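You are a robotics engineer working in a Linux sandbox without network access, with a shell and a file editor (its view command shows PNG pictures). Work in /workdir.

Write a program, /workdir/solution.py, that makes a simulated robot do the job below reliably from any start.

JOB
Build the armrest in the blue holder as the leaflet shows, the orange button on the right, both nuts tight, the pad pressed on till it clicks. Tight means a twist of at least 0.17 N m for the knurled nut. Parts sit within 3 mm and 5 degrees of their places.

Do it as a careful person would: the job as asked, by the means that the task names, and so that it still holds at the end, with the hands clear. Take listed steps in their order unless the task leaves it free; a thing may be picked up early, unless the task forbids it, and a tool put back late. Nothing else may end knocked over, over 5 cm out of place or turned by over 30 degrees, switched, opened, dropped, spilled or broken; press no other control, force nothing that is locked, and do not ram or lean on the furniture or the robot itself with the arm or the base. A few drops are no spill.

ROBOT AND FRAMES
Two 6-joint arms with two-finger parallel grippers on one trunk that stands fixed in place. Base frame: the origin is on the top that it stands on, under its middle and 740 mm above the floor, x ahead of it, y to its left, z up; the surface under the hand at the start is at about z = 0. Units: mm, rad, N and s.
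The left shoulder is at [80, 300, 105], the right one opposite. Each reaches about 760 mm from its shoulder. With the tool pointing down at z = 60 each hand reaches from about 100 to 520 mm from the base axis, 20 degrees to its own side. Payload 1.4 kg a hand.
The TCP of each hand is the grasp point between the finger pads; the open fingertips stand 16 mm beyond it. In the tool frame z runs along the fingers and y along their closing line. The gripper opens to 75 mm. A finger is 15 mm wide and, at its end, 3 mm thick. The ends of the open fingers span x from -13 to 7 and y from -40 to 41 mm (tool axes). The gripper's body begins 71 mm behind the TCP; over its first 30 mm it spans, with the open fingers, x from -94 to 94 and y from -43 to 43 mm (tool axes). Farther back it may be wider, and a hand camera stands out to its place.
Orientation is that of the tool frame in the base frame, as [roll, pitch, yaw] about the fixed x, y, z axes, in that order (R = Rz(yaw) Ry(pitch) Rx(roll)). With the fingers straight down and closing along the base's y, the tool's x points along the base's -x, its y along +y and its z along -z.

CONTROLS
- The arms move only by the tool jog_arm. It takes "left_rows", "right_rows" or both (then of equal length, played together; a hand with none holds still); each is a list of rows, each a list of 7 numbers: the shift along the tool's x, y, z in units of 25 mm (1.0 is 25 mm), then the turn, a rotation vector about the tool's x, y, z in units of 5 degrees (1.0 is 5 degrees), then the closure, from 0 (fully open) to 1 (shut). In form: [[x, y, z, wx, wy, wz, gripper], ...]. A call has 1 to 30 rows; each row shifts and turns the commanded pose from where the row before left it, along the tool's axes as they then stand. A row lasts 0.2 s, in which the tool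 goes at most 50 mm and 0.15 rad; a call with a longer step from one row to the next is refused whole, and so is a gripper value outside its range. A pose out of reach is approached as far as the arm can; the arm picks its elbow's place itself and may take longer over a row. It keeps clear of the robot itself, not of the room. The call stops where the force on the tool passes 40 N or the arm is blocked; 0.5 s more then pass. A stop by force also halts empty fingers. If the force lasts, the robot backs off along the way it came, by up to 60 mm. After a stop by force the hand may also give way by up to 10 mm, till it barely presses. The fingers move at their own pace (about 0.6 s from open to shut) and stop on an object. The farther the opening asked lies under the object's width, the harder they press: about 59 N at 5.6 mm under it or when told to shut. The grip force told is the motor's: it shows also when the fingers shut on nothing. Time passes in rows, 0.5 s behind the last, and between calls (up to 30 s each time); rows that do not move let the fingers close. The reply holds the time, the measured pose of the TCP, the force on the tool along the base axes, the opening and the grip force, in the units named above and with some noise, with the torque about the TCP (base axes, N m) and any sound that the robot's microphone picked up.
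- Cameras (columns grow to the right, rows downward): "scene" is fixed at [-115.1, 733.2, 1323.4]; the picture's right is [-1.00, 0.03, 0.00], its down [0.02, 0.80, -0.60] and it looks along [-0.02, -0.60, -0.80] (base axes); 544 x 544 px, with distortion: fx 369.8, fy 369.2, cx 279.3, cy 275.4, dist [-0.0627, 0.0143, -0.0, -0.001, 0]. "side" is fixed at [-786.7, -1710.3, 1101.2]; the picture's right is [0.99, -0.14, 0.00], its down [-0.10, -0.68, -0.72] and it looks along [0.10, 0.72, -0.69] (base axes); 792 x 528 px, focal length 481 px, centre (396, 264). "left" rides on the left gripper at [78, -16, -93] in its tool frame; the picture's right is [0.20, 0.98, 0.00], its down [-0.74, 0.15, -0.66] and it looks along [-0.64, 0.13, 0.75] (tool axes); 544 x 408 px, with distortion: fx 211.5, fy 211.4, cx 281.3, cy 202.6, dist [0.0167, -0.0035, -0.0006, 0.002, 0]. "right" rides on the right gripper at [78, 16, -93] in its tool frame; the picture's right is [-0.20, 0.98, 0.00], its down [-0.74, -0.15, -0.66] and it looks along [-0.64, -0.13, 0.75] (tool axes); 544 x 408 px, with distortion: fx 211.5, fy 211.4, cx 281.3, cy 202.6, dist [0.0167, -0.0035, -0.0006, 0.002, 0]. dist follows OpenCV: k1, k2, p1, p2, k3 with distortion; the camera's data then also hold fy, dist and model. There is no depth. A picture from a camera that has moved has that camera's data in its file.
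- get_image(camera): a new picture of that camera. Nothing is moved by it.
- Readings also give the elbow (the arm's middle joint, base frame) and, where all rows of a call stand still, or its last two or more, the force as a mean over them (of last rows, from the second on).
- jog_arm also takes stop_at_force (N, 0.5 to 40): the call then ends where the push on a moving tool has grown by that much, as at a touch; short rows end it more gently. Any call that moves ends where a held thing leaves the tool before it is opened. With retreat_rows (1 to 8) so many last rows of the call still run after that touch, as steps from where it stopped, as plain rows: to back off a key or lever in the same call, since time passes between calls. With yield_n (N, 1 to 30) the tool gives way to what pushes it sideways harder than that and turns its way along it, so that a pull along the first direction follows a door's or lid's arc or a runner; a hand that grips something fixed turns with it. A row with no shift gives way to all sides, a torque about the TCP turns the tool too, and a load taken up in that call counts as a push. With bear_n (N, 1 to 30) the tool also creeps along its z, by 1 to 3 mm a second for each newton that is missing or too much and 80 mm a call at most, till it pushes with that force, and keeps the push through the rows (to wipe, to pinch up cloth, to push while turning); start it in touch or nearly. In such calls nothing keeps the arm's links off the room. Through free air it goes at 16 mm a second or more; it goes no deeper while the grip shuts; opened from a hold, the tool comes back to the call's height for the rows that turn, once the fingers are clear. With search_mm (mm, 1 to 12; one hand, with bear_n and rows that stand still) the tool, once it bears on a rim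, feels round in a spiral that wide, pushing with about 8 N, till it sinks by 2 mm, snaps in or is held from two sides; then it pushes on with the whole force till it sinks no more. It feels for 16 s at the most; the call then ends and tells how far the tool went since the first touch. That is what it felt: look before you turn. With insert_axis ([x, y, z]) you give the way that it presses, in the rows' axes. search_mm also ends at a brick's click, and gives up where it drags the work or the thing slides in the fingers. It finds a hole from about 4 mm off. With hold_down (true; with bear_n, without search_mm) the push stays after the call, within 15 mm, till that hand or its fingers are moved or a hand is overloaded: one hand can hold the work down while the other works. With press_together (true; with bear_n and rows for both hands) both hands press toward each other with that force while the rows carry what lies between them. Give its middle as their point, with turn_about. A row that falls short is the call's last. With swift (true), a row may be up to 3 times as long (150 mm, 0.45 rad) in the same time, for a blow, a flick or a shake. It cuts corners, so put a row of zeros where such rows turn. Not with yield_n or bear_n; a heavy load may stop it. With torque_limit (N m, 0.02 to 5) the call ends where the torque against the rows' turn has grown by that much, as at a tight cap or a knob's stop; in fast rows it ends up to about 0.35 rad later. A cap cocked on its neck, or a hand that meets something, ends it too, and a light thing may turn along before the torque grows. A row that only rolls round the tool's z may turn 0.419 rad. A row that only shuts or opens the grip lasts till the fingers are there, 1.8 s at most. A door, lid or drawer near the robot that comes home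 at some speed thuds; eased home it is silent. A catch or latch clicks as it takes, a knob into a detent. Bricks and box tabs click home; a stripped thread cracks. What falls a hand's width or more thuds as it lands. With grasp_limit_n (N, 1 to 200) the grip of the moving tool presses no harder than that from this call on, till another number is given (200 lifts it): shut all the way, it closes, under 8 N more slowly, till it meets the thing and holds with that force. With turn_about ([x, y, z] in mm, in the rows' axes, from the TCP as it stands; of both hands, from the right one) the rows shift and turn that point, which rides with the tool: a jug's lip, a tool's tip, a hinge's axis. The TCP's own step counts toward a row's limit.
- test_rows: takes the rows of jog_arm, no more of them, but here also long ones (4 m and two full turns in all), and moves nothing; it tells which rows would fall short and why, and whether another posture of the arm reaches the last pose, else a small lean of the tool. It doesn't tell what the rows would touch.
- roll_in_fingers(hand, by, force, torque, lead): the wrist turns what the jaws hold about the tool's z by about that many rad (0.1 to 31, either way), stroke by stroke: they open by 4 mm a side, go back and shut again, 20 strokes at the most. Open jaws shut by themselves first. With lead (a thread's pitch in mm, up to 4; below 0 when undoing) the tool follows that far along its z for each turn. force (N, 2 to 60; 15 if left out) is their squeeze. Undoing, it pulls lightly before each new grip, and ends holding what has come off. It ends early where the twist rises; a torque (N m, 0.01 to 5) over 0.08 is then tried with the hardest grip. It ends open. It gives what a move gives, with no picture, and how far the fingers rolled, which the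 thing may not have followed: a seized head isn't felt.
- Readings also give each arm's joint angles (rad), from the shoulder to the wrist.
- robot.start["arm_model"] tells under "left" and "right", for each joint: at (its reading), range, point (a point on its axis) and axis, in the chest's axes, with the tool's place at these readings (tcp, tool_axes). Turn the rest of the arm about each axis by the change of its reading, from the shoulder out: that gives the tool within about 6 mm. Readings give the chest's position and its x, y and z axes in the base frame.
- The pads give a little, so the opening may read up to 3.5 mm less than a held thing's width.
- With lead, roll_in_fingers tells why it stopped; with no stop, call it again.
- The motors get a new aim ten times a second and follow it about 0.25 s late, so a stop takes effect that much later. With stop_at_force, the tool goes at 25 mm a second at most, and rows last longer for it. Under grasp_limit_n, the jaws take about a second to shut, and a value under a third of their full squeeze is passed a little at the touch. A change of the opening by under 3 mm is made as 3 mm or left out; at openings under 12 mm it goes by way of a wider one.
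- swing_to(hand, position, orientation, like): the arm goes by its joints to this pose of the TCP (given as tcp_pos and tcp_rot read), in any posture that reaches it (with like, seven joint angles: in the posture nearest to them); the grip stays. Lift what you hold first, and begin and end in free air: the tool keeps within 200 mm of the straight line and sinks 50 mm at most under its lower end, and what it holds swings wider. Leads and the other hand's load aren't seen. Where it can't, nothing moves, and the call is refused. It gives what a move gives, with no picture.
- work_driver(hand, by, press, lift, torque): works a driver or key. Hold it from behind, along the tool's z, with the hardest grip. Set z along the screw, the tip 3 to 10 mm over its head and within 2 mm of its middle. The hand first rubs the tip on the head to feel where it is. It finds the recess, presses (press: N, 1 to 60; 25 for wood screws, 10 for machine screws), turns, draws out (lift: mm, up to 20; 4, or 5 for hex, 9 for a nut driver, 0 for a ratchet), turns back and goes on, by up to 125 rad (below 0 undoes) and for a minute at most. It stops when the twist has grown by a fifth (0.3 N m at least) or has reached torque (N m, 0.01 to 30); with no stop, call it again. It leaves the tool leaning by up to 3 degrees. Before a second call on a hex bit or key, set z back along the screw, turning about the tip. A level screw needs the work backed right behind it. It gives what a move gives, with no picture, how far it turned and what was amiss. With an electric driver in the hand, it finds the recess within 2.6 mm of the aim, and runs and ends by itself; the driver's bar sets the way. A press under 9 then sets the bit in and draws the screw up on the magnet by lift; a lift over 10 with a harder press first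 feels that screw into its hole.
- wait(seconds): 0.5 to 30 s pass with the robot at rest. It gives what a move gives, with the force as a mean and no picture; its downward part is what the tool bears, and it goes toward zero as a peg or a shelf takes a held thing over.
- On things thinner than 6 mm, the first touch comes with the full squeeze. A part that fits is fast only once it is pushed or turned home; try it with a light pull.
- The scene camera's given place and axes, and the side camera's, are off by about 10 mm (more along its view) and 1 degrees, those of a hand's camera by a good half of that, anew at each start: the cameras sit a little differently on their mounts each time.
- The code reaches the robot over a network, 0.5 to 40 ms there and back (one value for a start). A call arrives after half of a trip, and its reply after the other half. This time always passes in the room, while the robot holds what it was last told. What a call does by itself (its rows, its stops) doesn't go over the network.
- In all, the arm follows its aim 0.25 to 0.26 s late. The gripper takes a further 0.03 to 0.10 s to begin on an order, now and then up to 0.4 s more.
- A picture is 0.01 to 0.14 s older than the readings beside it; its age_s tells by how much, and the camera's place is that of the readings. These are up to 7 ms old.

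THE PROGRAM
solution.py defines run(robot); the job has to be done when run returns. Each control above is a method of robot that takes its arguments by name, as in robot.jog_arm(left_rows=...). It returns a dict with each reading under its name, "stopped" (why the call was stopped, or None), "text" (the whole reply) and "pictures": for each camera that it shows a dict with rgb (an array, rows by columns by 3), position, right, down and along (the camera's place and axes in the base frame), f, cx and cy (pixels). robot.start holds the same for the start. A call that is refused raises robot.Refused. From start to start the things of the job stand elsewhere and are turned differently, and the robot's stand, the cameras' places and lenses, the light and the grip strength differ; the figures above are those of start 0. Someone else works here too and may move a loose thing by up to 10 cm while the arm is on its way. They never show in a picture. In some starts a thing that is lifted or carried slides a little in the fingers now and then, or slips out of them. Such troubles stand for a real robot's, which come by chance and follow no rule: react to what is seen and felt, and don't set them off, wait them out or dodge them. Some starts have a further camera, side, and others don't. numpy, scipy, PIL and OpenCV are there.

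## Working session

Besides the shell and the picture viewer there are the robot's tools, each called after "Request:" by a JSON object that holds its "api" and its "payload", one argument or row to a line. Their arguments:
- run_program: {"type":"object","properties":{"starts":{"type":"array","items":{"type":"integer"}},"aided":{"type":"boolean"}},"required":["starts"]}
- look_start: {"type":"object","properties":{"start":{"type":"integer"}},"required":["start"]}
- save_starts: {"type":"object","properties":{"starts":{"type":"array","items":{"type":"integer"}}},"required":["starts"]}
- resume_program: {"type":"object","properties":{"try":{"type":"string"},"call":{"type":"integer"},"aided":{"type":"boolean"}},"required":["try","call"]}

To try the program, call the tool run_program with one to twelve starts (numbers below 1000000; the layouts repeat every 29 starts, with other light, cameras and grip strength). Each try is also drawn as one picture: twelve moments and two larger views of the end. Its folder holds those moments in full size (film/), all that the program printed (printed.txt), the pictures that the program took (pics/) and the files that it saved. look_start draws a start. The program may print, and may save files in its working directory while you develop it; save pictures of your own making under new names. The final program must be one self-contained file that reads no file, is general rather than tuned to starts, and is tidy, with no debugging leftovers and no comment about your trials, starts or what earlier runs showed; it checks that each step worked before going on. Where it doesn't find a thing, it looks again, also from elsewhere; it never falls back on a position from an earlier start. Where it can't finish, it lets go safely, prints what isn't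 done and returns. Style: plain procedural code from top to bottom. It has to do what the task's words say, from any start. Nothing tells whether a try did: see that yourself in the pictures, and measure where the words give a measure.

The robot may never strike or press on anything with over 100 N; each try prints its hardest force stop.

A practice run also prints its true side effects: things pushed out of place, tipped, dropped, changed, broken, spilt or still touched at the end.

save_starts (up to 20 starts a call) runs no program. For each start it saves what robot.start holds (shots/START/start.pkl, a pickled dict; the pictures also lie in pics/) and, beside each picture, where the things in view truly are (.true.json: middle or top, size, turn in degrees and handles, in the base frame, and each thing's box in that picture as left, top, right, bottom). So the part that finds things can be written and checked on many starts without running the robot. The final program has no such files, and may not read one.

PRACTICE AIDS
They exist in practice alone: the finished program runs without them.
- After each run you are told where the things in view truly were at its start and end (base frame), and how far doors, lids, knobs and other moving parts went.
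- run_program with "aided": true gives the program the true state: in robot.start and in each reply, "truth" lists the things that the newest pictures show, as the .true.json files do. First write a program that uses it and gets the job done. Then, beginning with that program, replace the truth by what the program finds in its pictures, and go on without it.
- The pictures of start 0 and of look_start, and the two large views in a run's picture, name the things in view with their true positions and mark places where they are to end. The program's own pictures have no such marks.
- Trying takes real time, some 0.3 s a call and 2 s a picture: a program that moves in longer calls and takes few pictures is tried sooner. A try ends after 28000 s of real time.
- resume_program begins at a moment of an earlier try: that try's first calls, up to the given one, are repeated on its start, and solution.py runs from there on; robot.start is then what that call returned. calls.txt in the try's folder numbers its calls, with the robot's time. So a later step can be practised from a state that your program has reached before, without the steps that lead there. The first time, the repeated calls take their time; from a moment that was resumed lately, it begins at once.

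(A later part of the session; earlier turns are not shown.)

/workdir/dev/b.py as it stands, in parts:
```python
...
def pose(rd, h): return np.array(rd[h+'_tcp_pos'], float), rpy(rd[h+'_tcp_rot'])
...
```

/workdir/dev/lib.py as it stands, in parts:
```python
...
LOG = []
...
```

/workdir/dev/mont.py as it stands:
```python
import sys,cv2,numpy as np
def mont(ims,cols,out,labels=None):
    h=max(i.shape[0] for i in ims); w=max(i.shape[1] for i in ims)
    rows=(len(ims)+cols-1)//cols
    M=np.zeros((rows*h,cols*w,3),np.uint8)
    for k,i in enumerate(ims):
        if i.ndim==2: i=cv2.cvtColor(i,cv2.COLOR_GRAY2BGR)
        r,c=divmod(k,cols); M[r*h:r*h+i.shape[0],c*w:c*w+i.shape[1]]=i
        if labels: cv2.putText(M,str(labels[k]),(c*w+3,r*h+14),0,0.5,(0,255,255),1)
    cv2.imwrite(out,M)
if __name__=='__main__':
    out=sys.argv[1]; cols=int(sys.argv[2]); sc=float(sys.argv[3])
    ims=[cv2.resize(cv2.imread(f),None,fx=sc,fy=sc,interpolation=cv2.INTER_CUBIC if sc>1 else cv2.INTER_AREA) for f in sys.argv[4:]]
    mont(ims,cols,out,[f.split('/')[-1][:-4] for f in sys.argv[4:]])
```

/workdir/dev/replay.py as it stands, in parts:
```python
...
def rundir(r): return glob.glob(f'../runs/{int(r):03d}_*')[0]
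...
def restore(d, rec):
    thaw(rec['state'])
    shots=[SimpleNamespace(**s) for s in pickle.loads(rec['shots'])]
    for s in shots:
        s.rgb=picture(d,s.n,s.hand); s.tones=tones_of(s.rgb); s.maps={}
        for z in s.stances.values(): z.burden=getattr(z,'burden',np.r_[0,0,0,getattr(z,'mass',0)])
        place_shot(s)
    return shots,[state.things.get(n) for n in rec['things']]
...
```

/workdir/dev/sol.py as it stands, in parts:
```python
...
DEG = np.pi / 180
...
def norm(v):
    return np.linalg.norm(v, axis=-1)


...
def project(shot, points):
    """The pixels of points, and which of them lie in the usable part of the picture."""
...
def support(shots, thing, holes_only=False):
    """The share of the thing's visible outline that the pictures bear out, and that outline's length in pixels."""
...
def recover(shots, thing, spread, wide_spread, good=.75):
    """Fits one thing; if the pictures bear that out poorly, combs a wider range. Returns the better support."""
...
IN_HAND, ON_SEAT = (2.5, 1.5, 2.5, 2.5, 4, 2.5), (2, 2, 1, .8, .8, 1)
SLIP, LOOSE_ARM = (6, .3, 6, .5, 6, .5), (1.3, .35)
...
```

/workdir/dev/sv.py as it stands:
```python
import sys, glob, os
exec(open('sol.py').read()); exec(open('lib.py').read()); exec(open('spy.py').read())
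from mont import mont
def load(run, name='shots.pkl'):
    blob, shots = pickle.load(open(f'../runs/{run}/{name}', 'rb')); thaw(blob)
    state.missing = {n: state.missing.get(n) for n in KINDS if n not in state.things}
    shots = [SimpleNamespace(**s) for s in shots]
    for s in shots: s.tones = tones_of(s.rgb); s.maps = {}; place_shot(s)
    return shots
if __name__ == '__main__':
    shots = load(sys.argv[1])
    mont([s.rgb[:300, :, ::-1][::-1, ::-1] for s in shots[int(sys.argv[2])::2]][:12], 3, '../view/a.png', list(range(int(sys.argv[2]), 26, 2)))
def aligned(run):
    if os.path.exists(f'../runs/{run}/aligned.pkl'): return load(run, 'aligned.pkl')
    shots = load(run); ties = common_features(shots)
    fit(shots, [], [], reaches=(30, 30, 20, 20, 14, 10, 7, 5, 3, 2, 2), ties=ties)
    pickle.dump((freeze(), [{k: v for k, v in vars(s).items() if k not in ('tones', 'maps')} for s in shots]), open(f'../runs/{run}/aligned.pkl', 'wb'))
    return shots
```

View /workdir/runs/030_start129/film.png

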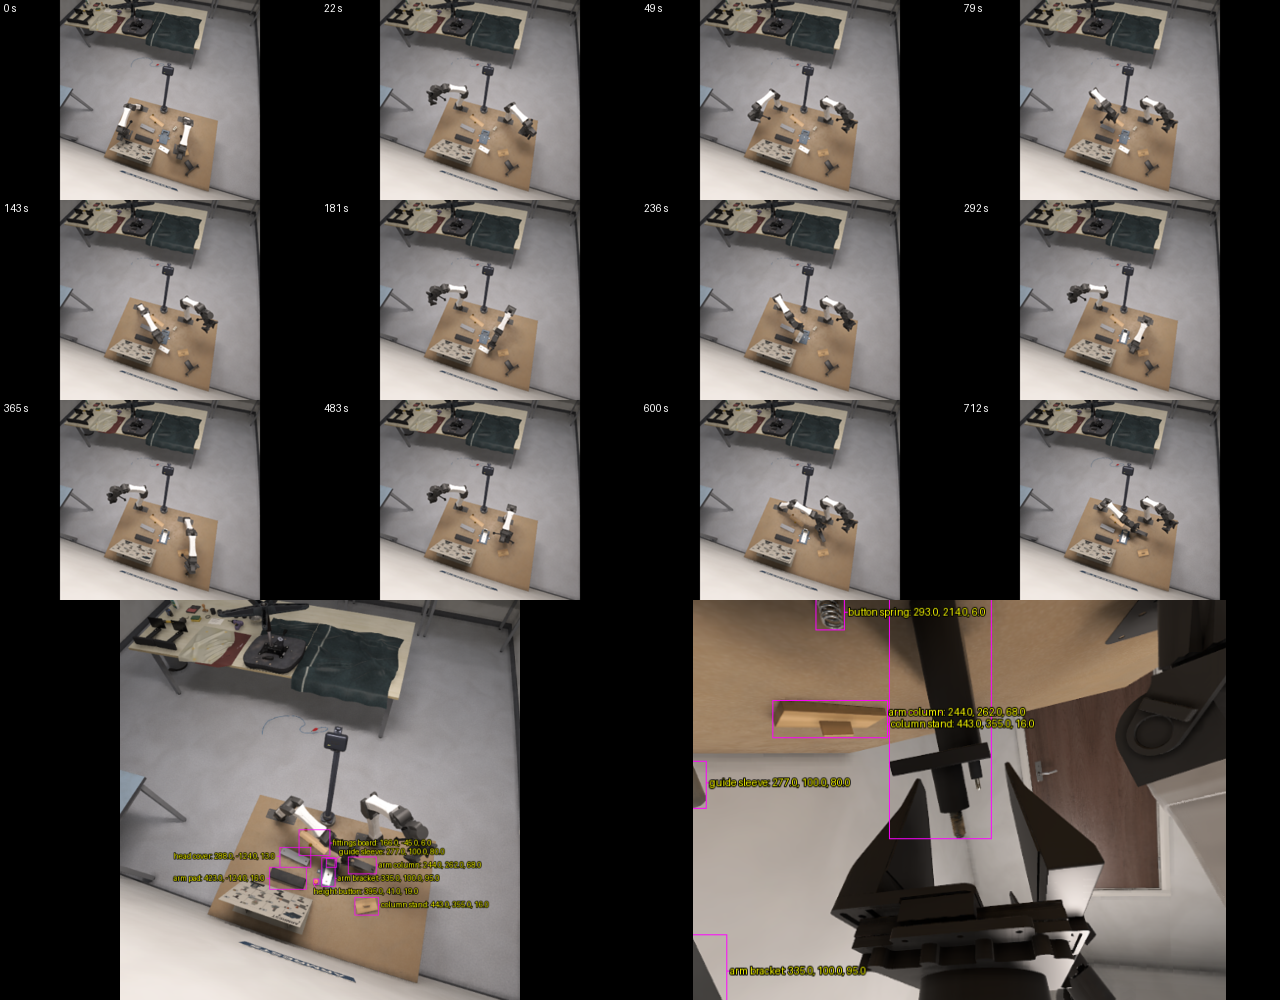

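```bash
cd /workdir; grep -A16 "column_held" runs/030_start129/printed.txt | cut -c1-110; grep -A11 "column_held" runs/030_start116/printed.txt | cut -c1-110; cat dev/replay.py; cat dev/calls.py; ls runs/030_start129/pics | tail -3
```

```text
== checkpoint column_held call 388 t 608.8 cpu 95
  guide column [  5.7  10.3 -83.7   5.   -2.5  -1.5] [[0.93, 0.54], [0.69, 0.0]] 395
  guide column [ -0.5   0.2 -80.6   2.5  -1.4  -0.3] [[0.91, 0.54], [0.72, 0.0]] 398
  guide column [ -0.9  -1.1 -80.9   1.   -0.6   0.1] [[0.91, 0.52], [0.72, 0.0]] 401
  guide column [ -1.2   0.3 -71.3   0.6  -0.2   0.2] [[0.92, 0.52], [0.89, 0.0]] 404
  guide column [ -1.3   0.3 -71.8  -1.1   1.1   0.3] [[0.92, 0.51], [0.91, 0.0]] 407
  guide column [ -1.4   0.4 -71.6   0.    0.2   0.2] [[0.91, 0.53], [0.86, 0.0]] 410
  guide column [ -1.    0.3 -72.   -1.1   0.8   0. ] [[0.92, 0.52], [0.87, 0.0]] 413
  guide column [ -1.2   0.3 -71.7  -1.2   0.6   0.3] [[0.9, 0.53], [0.88, 0.0]] 416
  guide column [ -1.3   0.2 -71.7  -1.3   0.7   0.3] [[0.92, 0.53], [0.88, 0.0]] 419
  guide column [ -1.8   0.6 -71.3   0.1   0.1   0.2] [[0.91, 0.53], [0.85, 0.0]] 422
  guide column [ -1.5   0.2 -71.8  -1.3   0.8   0.1] [[0.93, 0.52], [0.88, 0.0]] 425
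  guide column [ -2.   -0.4 -72.3  -0.2   0.2   0.2] [[0.92, 0.54], [0.87, 0.0]] 428
  guide column [ -1.7  -0.5 -72.7  -1.5   0.9   0.1] [[0.91, 0.53], [0.86, 0.0]] 431
  guide column [ -3.   -1.6 -79.6  -0.1   0.2   0.3] [[0.92, 0.53], [0.86, 0.0]] 435
  guide column [  0.5   1.7 -77.    0.6  -0.3   0.1] [[0.91, 0.53], [0.88, 0.0]] 438
  guide column [  0.    1.6 -77.6   0.6  -0.4   0.2] [[0.93, 0.53], [0.86, 0.0]] 441
== checkpoint column_held call 366 t 606.6 cpu 93
  guide column [  2.2  -3.9 -86.5   0.1  -0.1   0.4] [[0.57, 0.74], [0.86, 0.0]] 371
  guide column [ -1.5  -2.  -84.8   0.5   1.   -0.1] [[0.82, 0.73], [0.74, 0.0]] 374
  guide column [ -1.   -2.5 -84.8   0.5   0.9  -0.4] [[0.84, 0.71], [0.72, 0.0]] 377
  guide column [ -0.4  -3.7 -84.4   0.7   1.5  -0.6] [[0.79, 0.73], [0.76, 0.0]] 380
  guide column [ -0.8  -2.4 -84.5   0.4   0.7  -0.5] [[0.79, 0.71], [0.77, 0.0]] 383
  guide column [ -0.    0.  -81.8   1.1  -0.   -0. ] [[0.79, 0.7], [0.77, 0.0]] 386
  guide column [  0.9  -1.3 -68.4   1.1  -0.9   0.2] [[0.73, 0.71], [0.86, 0.0]] 389
  guide column [ -0.7   0.6 -54.5   0.4  -0.6  -0.3] [[0.46, 0.72], [0.85, 0.0]] 392
  guide column [  0.1   0.9 -37.4  -0.1  -0.6   0.1] [[0.65, 0.71], [0.85, 0.0]] 395
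  seated column [ 0.8  -0.27 -0.21] [   0.74 1495.92]
== checkpoint column call 400 t 630.2 cpu 94
"""replay.py RUN n1 n2 ...: overlays of the logged fits whose last picture has these call numbers"""
import sys, glob, os
src=open('sol.py').read(); exec(src); exec(open('lib.py').read()); exec(open('spy.py').read())
from mont import mont
def rundir(r): return glob.glob(f'../runs/{int(r):03d}_*')[0]
_P={}
def picture(d, n, hand):
    if d not in _P:
        calls=[x['n'] for x in pickle.load(open(d+'/log.pkl','rb'))[0] if x['name']=='get_image']
        files=sorted([f for f in glob.glob(d+'/pics/*.png') if int(os.path.basename(f).split('_')[0])>0], key=lambda f:int(os.path.basename(f).split('_')[0]))
        _P[d]=dict(zip(calls[::-1],files[::-1]))
    assert hand in _P[d][n]
    return cv2.imread(_P[d][n])[:,:,::-1].copy()
def restore(d, rec):
    thaw(rec['state'])
    shots=[SimpleNamespace(**s) for s in pickle.loads(rec['shots'])]
    for s in shots:
        s.rgb=picture(d,s.n,s.hand); s.tones=tones_of(s.rgb); s.maps={}
        for z in s.stances.values(): z.burden=getattr(z,'burden',np.r_[0,0,0,getattr(z,'mass',0)])
        place_shot(s)
    return shots,[state.things.get(n) for n in rec['things']]
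if __name__=='__main__':
    d=rundir(sys.argv[1]); LOG,F=pickle.load(open(d+'/log.pkl','rb'))
    print([(f['n'],f['things'][0] if f['things'] else '') for f in F] if len(sys.argv)<3 else '')
    ims=[];lab=[]
    for n in sys.argv[2:]:
        rec=[f for f in F if f['n']==int(n.rstrip('br'))][-1]
        shots,things=restore(d,rec)
        if n[-1]=='r': _fit(shots,things,rec['spreads'],**rec['kw'])
        elif n[-1]!='b':
            for t,p in zip(things,rec['after']): t.pose=p
            for h,x in rec['drift'].items(): shots[-1].stances[h].drift=x
        for s in shots:
            place_shot(s); ims.append(draw(s,things,s=1.75)); lab.append(f'{n} {s.hand}')
    if ims: mont(ims,2,'../view/a.png',lab)
"""calls.py RUN first last: command lag and unusual text of the calls"""
exec(open('replay.py').read().split("if __name__")[0])
d=rundir(sys.argv[1]); L,F=pickle.load(open(d+'/log.pkl','rb'))
thaw(F[0]['state'])
for x in L:
    if not int(sys.argv[2])<=x['n']<=int(sys.argv[3]) or x['name']=='get_image': continue
    r=x['r']
    odd=[l for l in r['text'].split('\n') if not l.startswith(('t:','left_','right_','chest','left joints','right joints'))]
    hs=[h for h in HANDS if x['kw'].get(h+'_rows') or x['kw'].get('hand')==h] or HANDS
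    for h in hs:
        T=frame(r[h+'_tcp_pos'],Rotation.from_euler('xyz',r[h+'_tcp_rot']).as_matrix())
        print(x['n'],r['t'],h[0],len(x['kw'].get(h+'_rows',[])),'m',solve_joints(h,T,True),'p',r[h+'_tcp_pos'],'F',r[h+'_ft_force'],r[h+'_ft_torque'],r[h+'_width'],r[h+'_gripper_force'],*odd)
603_right.png
608_right.json
608_right.png
```

```bash
cd /workdir/dev; sed -i "s|def rundir(r): .*|def rundir(r): return glob.glob(f'../runs/{int(r.split(\":\")[0]):03d}_*' + r.partition(':')[2])[0]|" replay.py; sed -i 's/s.rgb=picture(d,s.n,s.hand);/s.rgb=picture(d,s.n,s.hand)[:FREE_ROWS+10];/' replay.py; python calls.py 30:129 400 421 | cut -c1-200; python replay.py 30:129 401 419
```

```text
402 625.2 r 2 m [ 0.93  0.15  1.34  0.73  1.07 -0.38] p [281.4, 103.1, 277.1] F [5.2, 4.1, 3.8] [-0.11, 0.05, 0.08] 39.6 58.1
405 626.9 r 4 m [ 0.92  0.1   1.42  0.66  1.07 -0.38] p [280.2, 99.9, 277.5] F [3.1, 3.6, 7.2] [-0.43, -0.02, -0.02] 39.6 57.7
408 628.2 r 2 m [ 0.92  0.13  1.36  0.71  1.07 -0.38] p [283.0, 101.3, 276.9] F [-6.0, -4.7, -6.0] [-0.03, -0.07, -0.14] 39.6 58.0
411 629.9 r 4 m [ 0.92  0.1   1.41  0.67  1.07 -0.38] p [279.6, 100.4, 277.5] F [3.1, 2.0, 5.2] [-0.42, -0.05, -0.03] 39.6 58.0
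414 631.7 r 4 m [ 0.92  0.11  1.41  0.66  1.07 -0.37] p [280.0, 101.1, 276.5] F [0.8, -3.0, 4.9] [-0.53, 0.08, 0.05] 39.6 57.9
417 633.4 r 4 m [ 0.92  0.11  1.41  0.66  1.07 -0.37] p [280.2, 101.3, 276.5] F [0.8, -1.3, 8.1] [-0.59, 0.24, -0.02] 39.6 57.7
420 634.6 r 2 m [ 0.92  0.13  1.36  0.71  1.07 -0.38] p [283.3, 101.4, 276.5] F [-5.7, -5.2, -7.1] [0.01, -0.06, -0.12] 39.6 57.8
```

View /workdir/view/a.png

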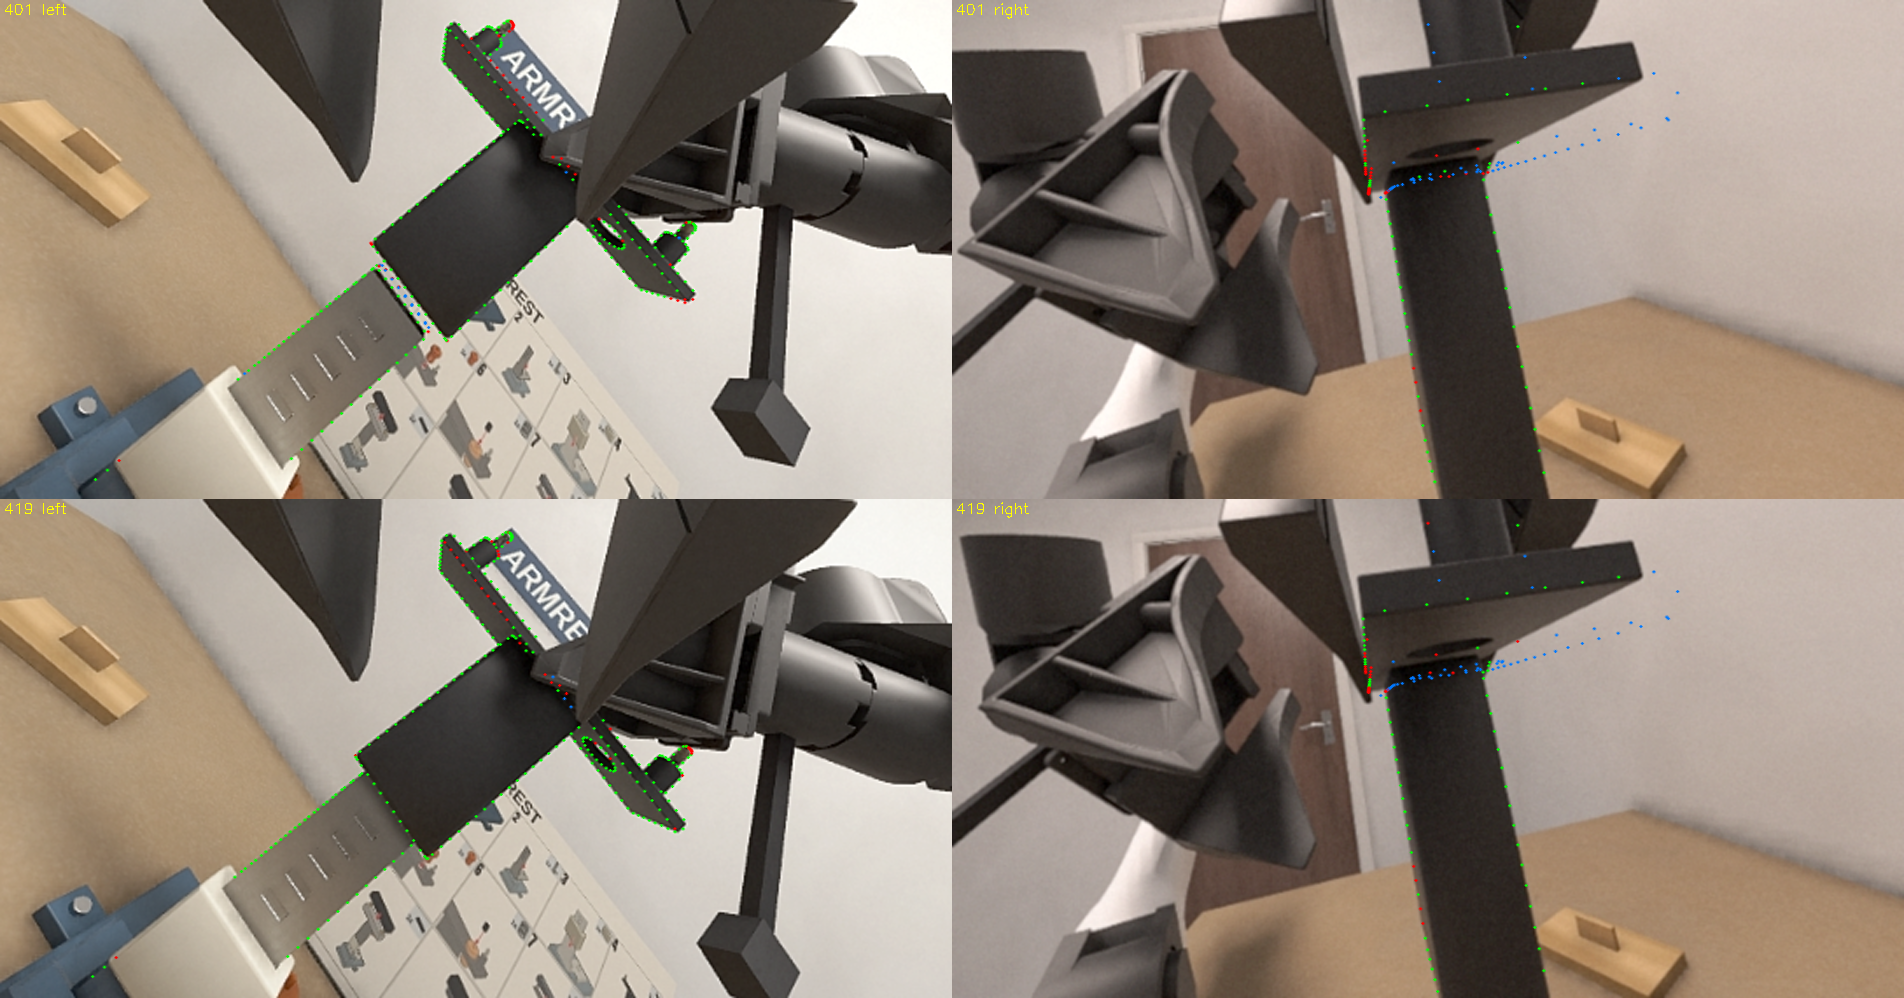

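```bash
cd /workdir/dev; grep -B5 "column_held" ../runs/030_start129/printed.txt | cut -c1-120; cat > t4.py <<'E'
exec(open('replay.py').read().split("if __name__")[0])
d=rundir('30:129'); LOG,F=pickle.load(open(d+'/log.pkl','rb'))
for rec in F:
    if 386<=rec['n']<=398 or rec['n']==559:
        shots,things=restore(d,rec); t=things[0]; b=t.pose; t.pose=rec['after'][0]
        print(rec['n'],[s.hand for s in shots],rec['things'],t.pose[:3,3],Rotation.from_matrix(t.pose[:3,:3]).as_euler('xyz')/DEG,np.array([support([s],t)[0] for s in shots]))
rec=[f for f in F if f['n']==395][0]
shots,things=restore(d,rec); t=things[0]; p=t.pose
for k in range(4):
    t.pose=p; s=recover(shots[1:],t,IN_HAND,SLIP); print(s,t.pose[:3,3],Rotation.from_matrix(t.pose[:3,:3]).as_euler('xyz')/DEG)
E
python t4.py
```

```text
move column right 5.2 40 None [-0.81  0.   -0.59]
  pick column [  0.77 692.39] [ 1.88 -1.02  0.06 -0.13  0.23 -0.43] 380
  pick column [  0.78 752.  ] [ 2.02 -2.27  0.12 -0.41  0.21 -0.7 ] 382
  width 39.6 [ 0.51  0.73 -0.68 -0.01 -0.01  0.  ]
  in hand [  0.74 525.24] [ 1.78 -0.96 -0.09  0.02  0.21 -1.05] 388
== checkpoint column_held call 388 t 608.8 cpu 95
388 ['right'] ['column'] [80.1  -0.96 61.6 ] [-179.96   54.21   -1.02] [0.74]
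388 ['right'] ['column'] [79.29 -1.42 62.76] [-179.65   54.28   -0.7 ] [0.74]
388 ['right'] ['column'] [79.23 -1.69 62.82] [-179.34   54.28   -0.23] [0.75]
395 ['left', 'right'] ['column'] [84.79 -0.72 59.04] [179.29  56.72  -1.7 ] [0.49 0.44]
395 ['left', 'right'] ['column'] [86.11 -0.17 57.83] [179.06  57.55  -1.5 ] [0.88 0.43]
395 ['left', 'right'] ['column'] [87.11  0.65 57.16] [178.22  57.65  -2.3 ] [0.73 0.47]
395 ['left', 'right'] ['column', 'bracket'] [87.9   1.14 56.05] [178.    57.42  -2.17] [0.6  0.54]
398 ['left', 'right'] ['column'] [88.32  1.24 56.04] [178.04  57.68  -1.96] [0.62 0.53]
398 ['left', 'right'] ['column'] [88.51  1.18 56.55] [178.06  57.56  -1.97] [0.85 0.54]
398 ['left', 'right'] ['column'] [88.47  1.19 56.52] [178.1   57.54  -1.93] [0.9  0.54]
398 ['left', 'right'] ['column', 'bracket'] [88.47  1.33 55.74] [177.99  57.58  -2.  ] [0.81 0.54]
559 ['right'] ['column'] [87.54  1.24 56.06] [178.15  56.69  -1.96] [0.55]
559 ['right'] ['column'] [82.85  0.13 55.23] [178.77  58.49  -1.63] [0.74]
559 ['right'] ['column'] [83.07  0.83 54.86] [178.16  58.38  -2.14] [0.75]
0.708484413921504 [82.95  0.29 54.99] [178.44  58.31  -2.03]
0.732391241315172 [82.15 -0.5  55.9 ] [179.88  58.43   0.19]
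0.7511456726898743 [82.14 -0.51 55.91] [179.93  58.42   0.28]
0.7321584795975524 [82.31 -0.34 55.6 ] [179.65  58.32  -0.13]
```

```bash
cd /workdir/dev; ls ../runs/030_start120/*.pkl | head -5; cat > t4.py <<'E'
from sv import *
f=sorted(glob.glob('../runs/030_start120/find_*.pkl'),key=os.path.getmtime)
f=sorted(f,key=lambda x:int(x.split('find_')[1].split('_')[0])); print([x.split('/')[-1] for x in f])
shots=load('030_start120',f[0].split('/')[-1])
p=np.array([90,10,25.]); ims=[]
for i,s in enumerate(shots):
    px,ok=project(s,p[None])
    if ok[0]: ims.append((norm(s.pose[:3,3]-p),i,cv2.resize(cv2.getRectSubPix(s.rgb,(220,170),tuple(px[0])),None,fx=1.6,fy=1.6,interpolation=cv2.INTER_CUBIC)[::-1,::-1,::-1]))
ims=ims[:8]
mont([i[2] for i in ims],4,'../view/a.png',[f'{i[1]} d{i[0]:.0f}' for i in ims])
E
python t4.py; python calls.py 30:120 87 93 | cut -c1-220
```

```text
../runs/030_start120/ck_bracket_held.pkl
../runs/030_start120/ck_survey.pkl
../runs/030_start120/find_1048_bra.pkl
../runs/030_start120/find_114_bra.pkl
../runs/030_start120/find_157_bra.pkl
['find_114_bra.pkl', 'find_157_bra.pkl', 'find_215_bra.pkl', 'find_237_bra.pkl', 'find_280_bra.pkl', 'find_339_bra.pkl', 'find_361_bra.pkl', 'find_405_bra.pkl', 'find_463_bra.pkl', 'find_486_bra.pkl', 'find_528_bra.pkl', 'find_586_bra.pkl', 'find_603_bra.pkl', 'find_645_bra.pkl', 'find_703_bra.pkl', 'find_726_bra.pkl', 'find_769_bra.pkl', 'find_827_bra.pkl', 'find_849_bra.pkl', 'find_891_bra.pkl', 'find_898_bra.pkl', 'find_920_bra.pkl', 'find_928_bra.pkl', 'find_947_bra.pkl', 'find_989_bra.pkl', 'find_1048_bra.pkl']
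87 178.4 r 3 m [1.41 0.39 1.28 1.11 2.09 0.97] p [178.7, 117.3, 154.2] F [-1.5, 0.7, 2.4] [-0.06, -0.06, -0.09] 23.5 0.1
88 179.5 r 1 m [1.41 0.39 1.28 1.1  2.08 0.96] p [178.5, 117.9, 153.9] F [-1.7, 0.5, 4.1] [-0.02, -0.02, -0.11] 5.8 55.9
89 181.3 r 6 m [1.4  0.42 1.1  1.26 2.08 0.96] p [180.4, 115.6, 189.4] F [-2.5, -10.0, -12.5] [0.3, 0.06, -0.04] 5.8 55.9
91 183.5 r 21 m [1.27 0.27 1.09 1.2  1.83 0.53] p [203.4, 94.3, 245.2] F [-0.6, -2.1, -1.9] [0.05, 0.02, 0.07] 0.0 43.2 stopped in row 6 (right hand): the held thing left the tool; the commanded pose is now the measured 
92 184.3 r 0 m [1.27 0.27 1.07 1.17 1.84 0.53] p [206.7, 100.6, 254.7] F [-0.1, -2.2, -3.2] [-0.06, 0.13, 0.03] 0.0 43.1
93 189.7 r 24 m [-0.88 -0.42  1.3   1.22  1.58  0.05] p [218.7, -491.6, 391.4] F [2.3, 1.1, 4.2] [-0.08, -0.07, -0.12] 0.0 43.4
```

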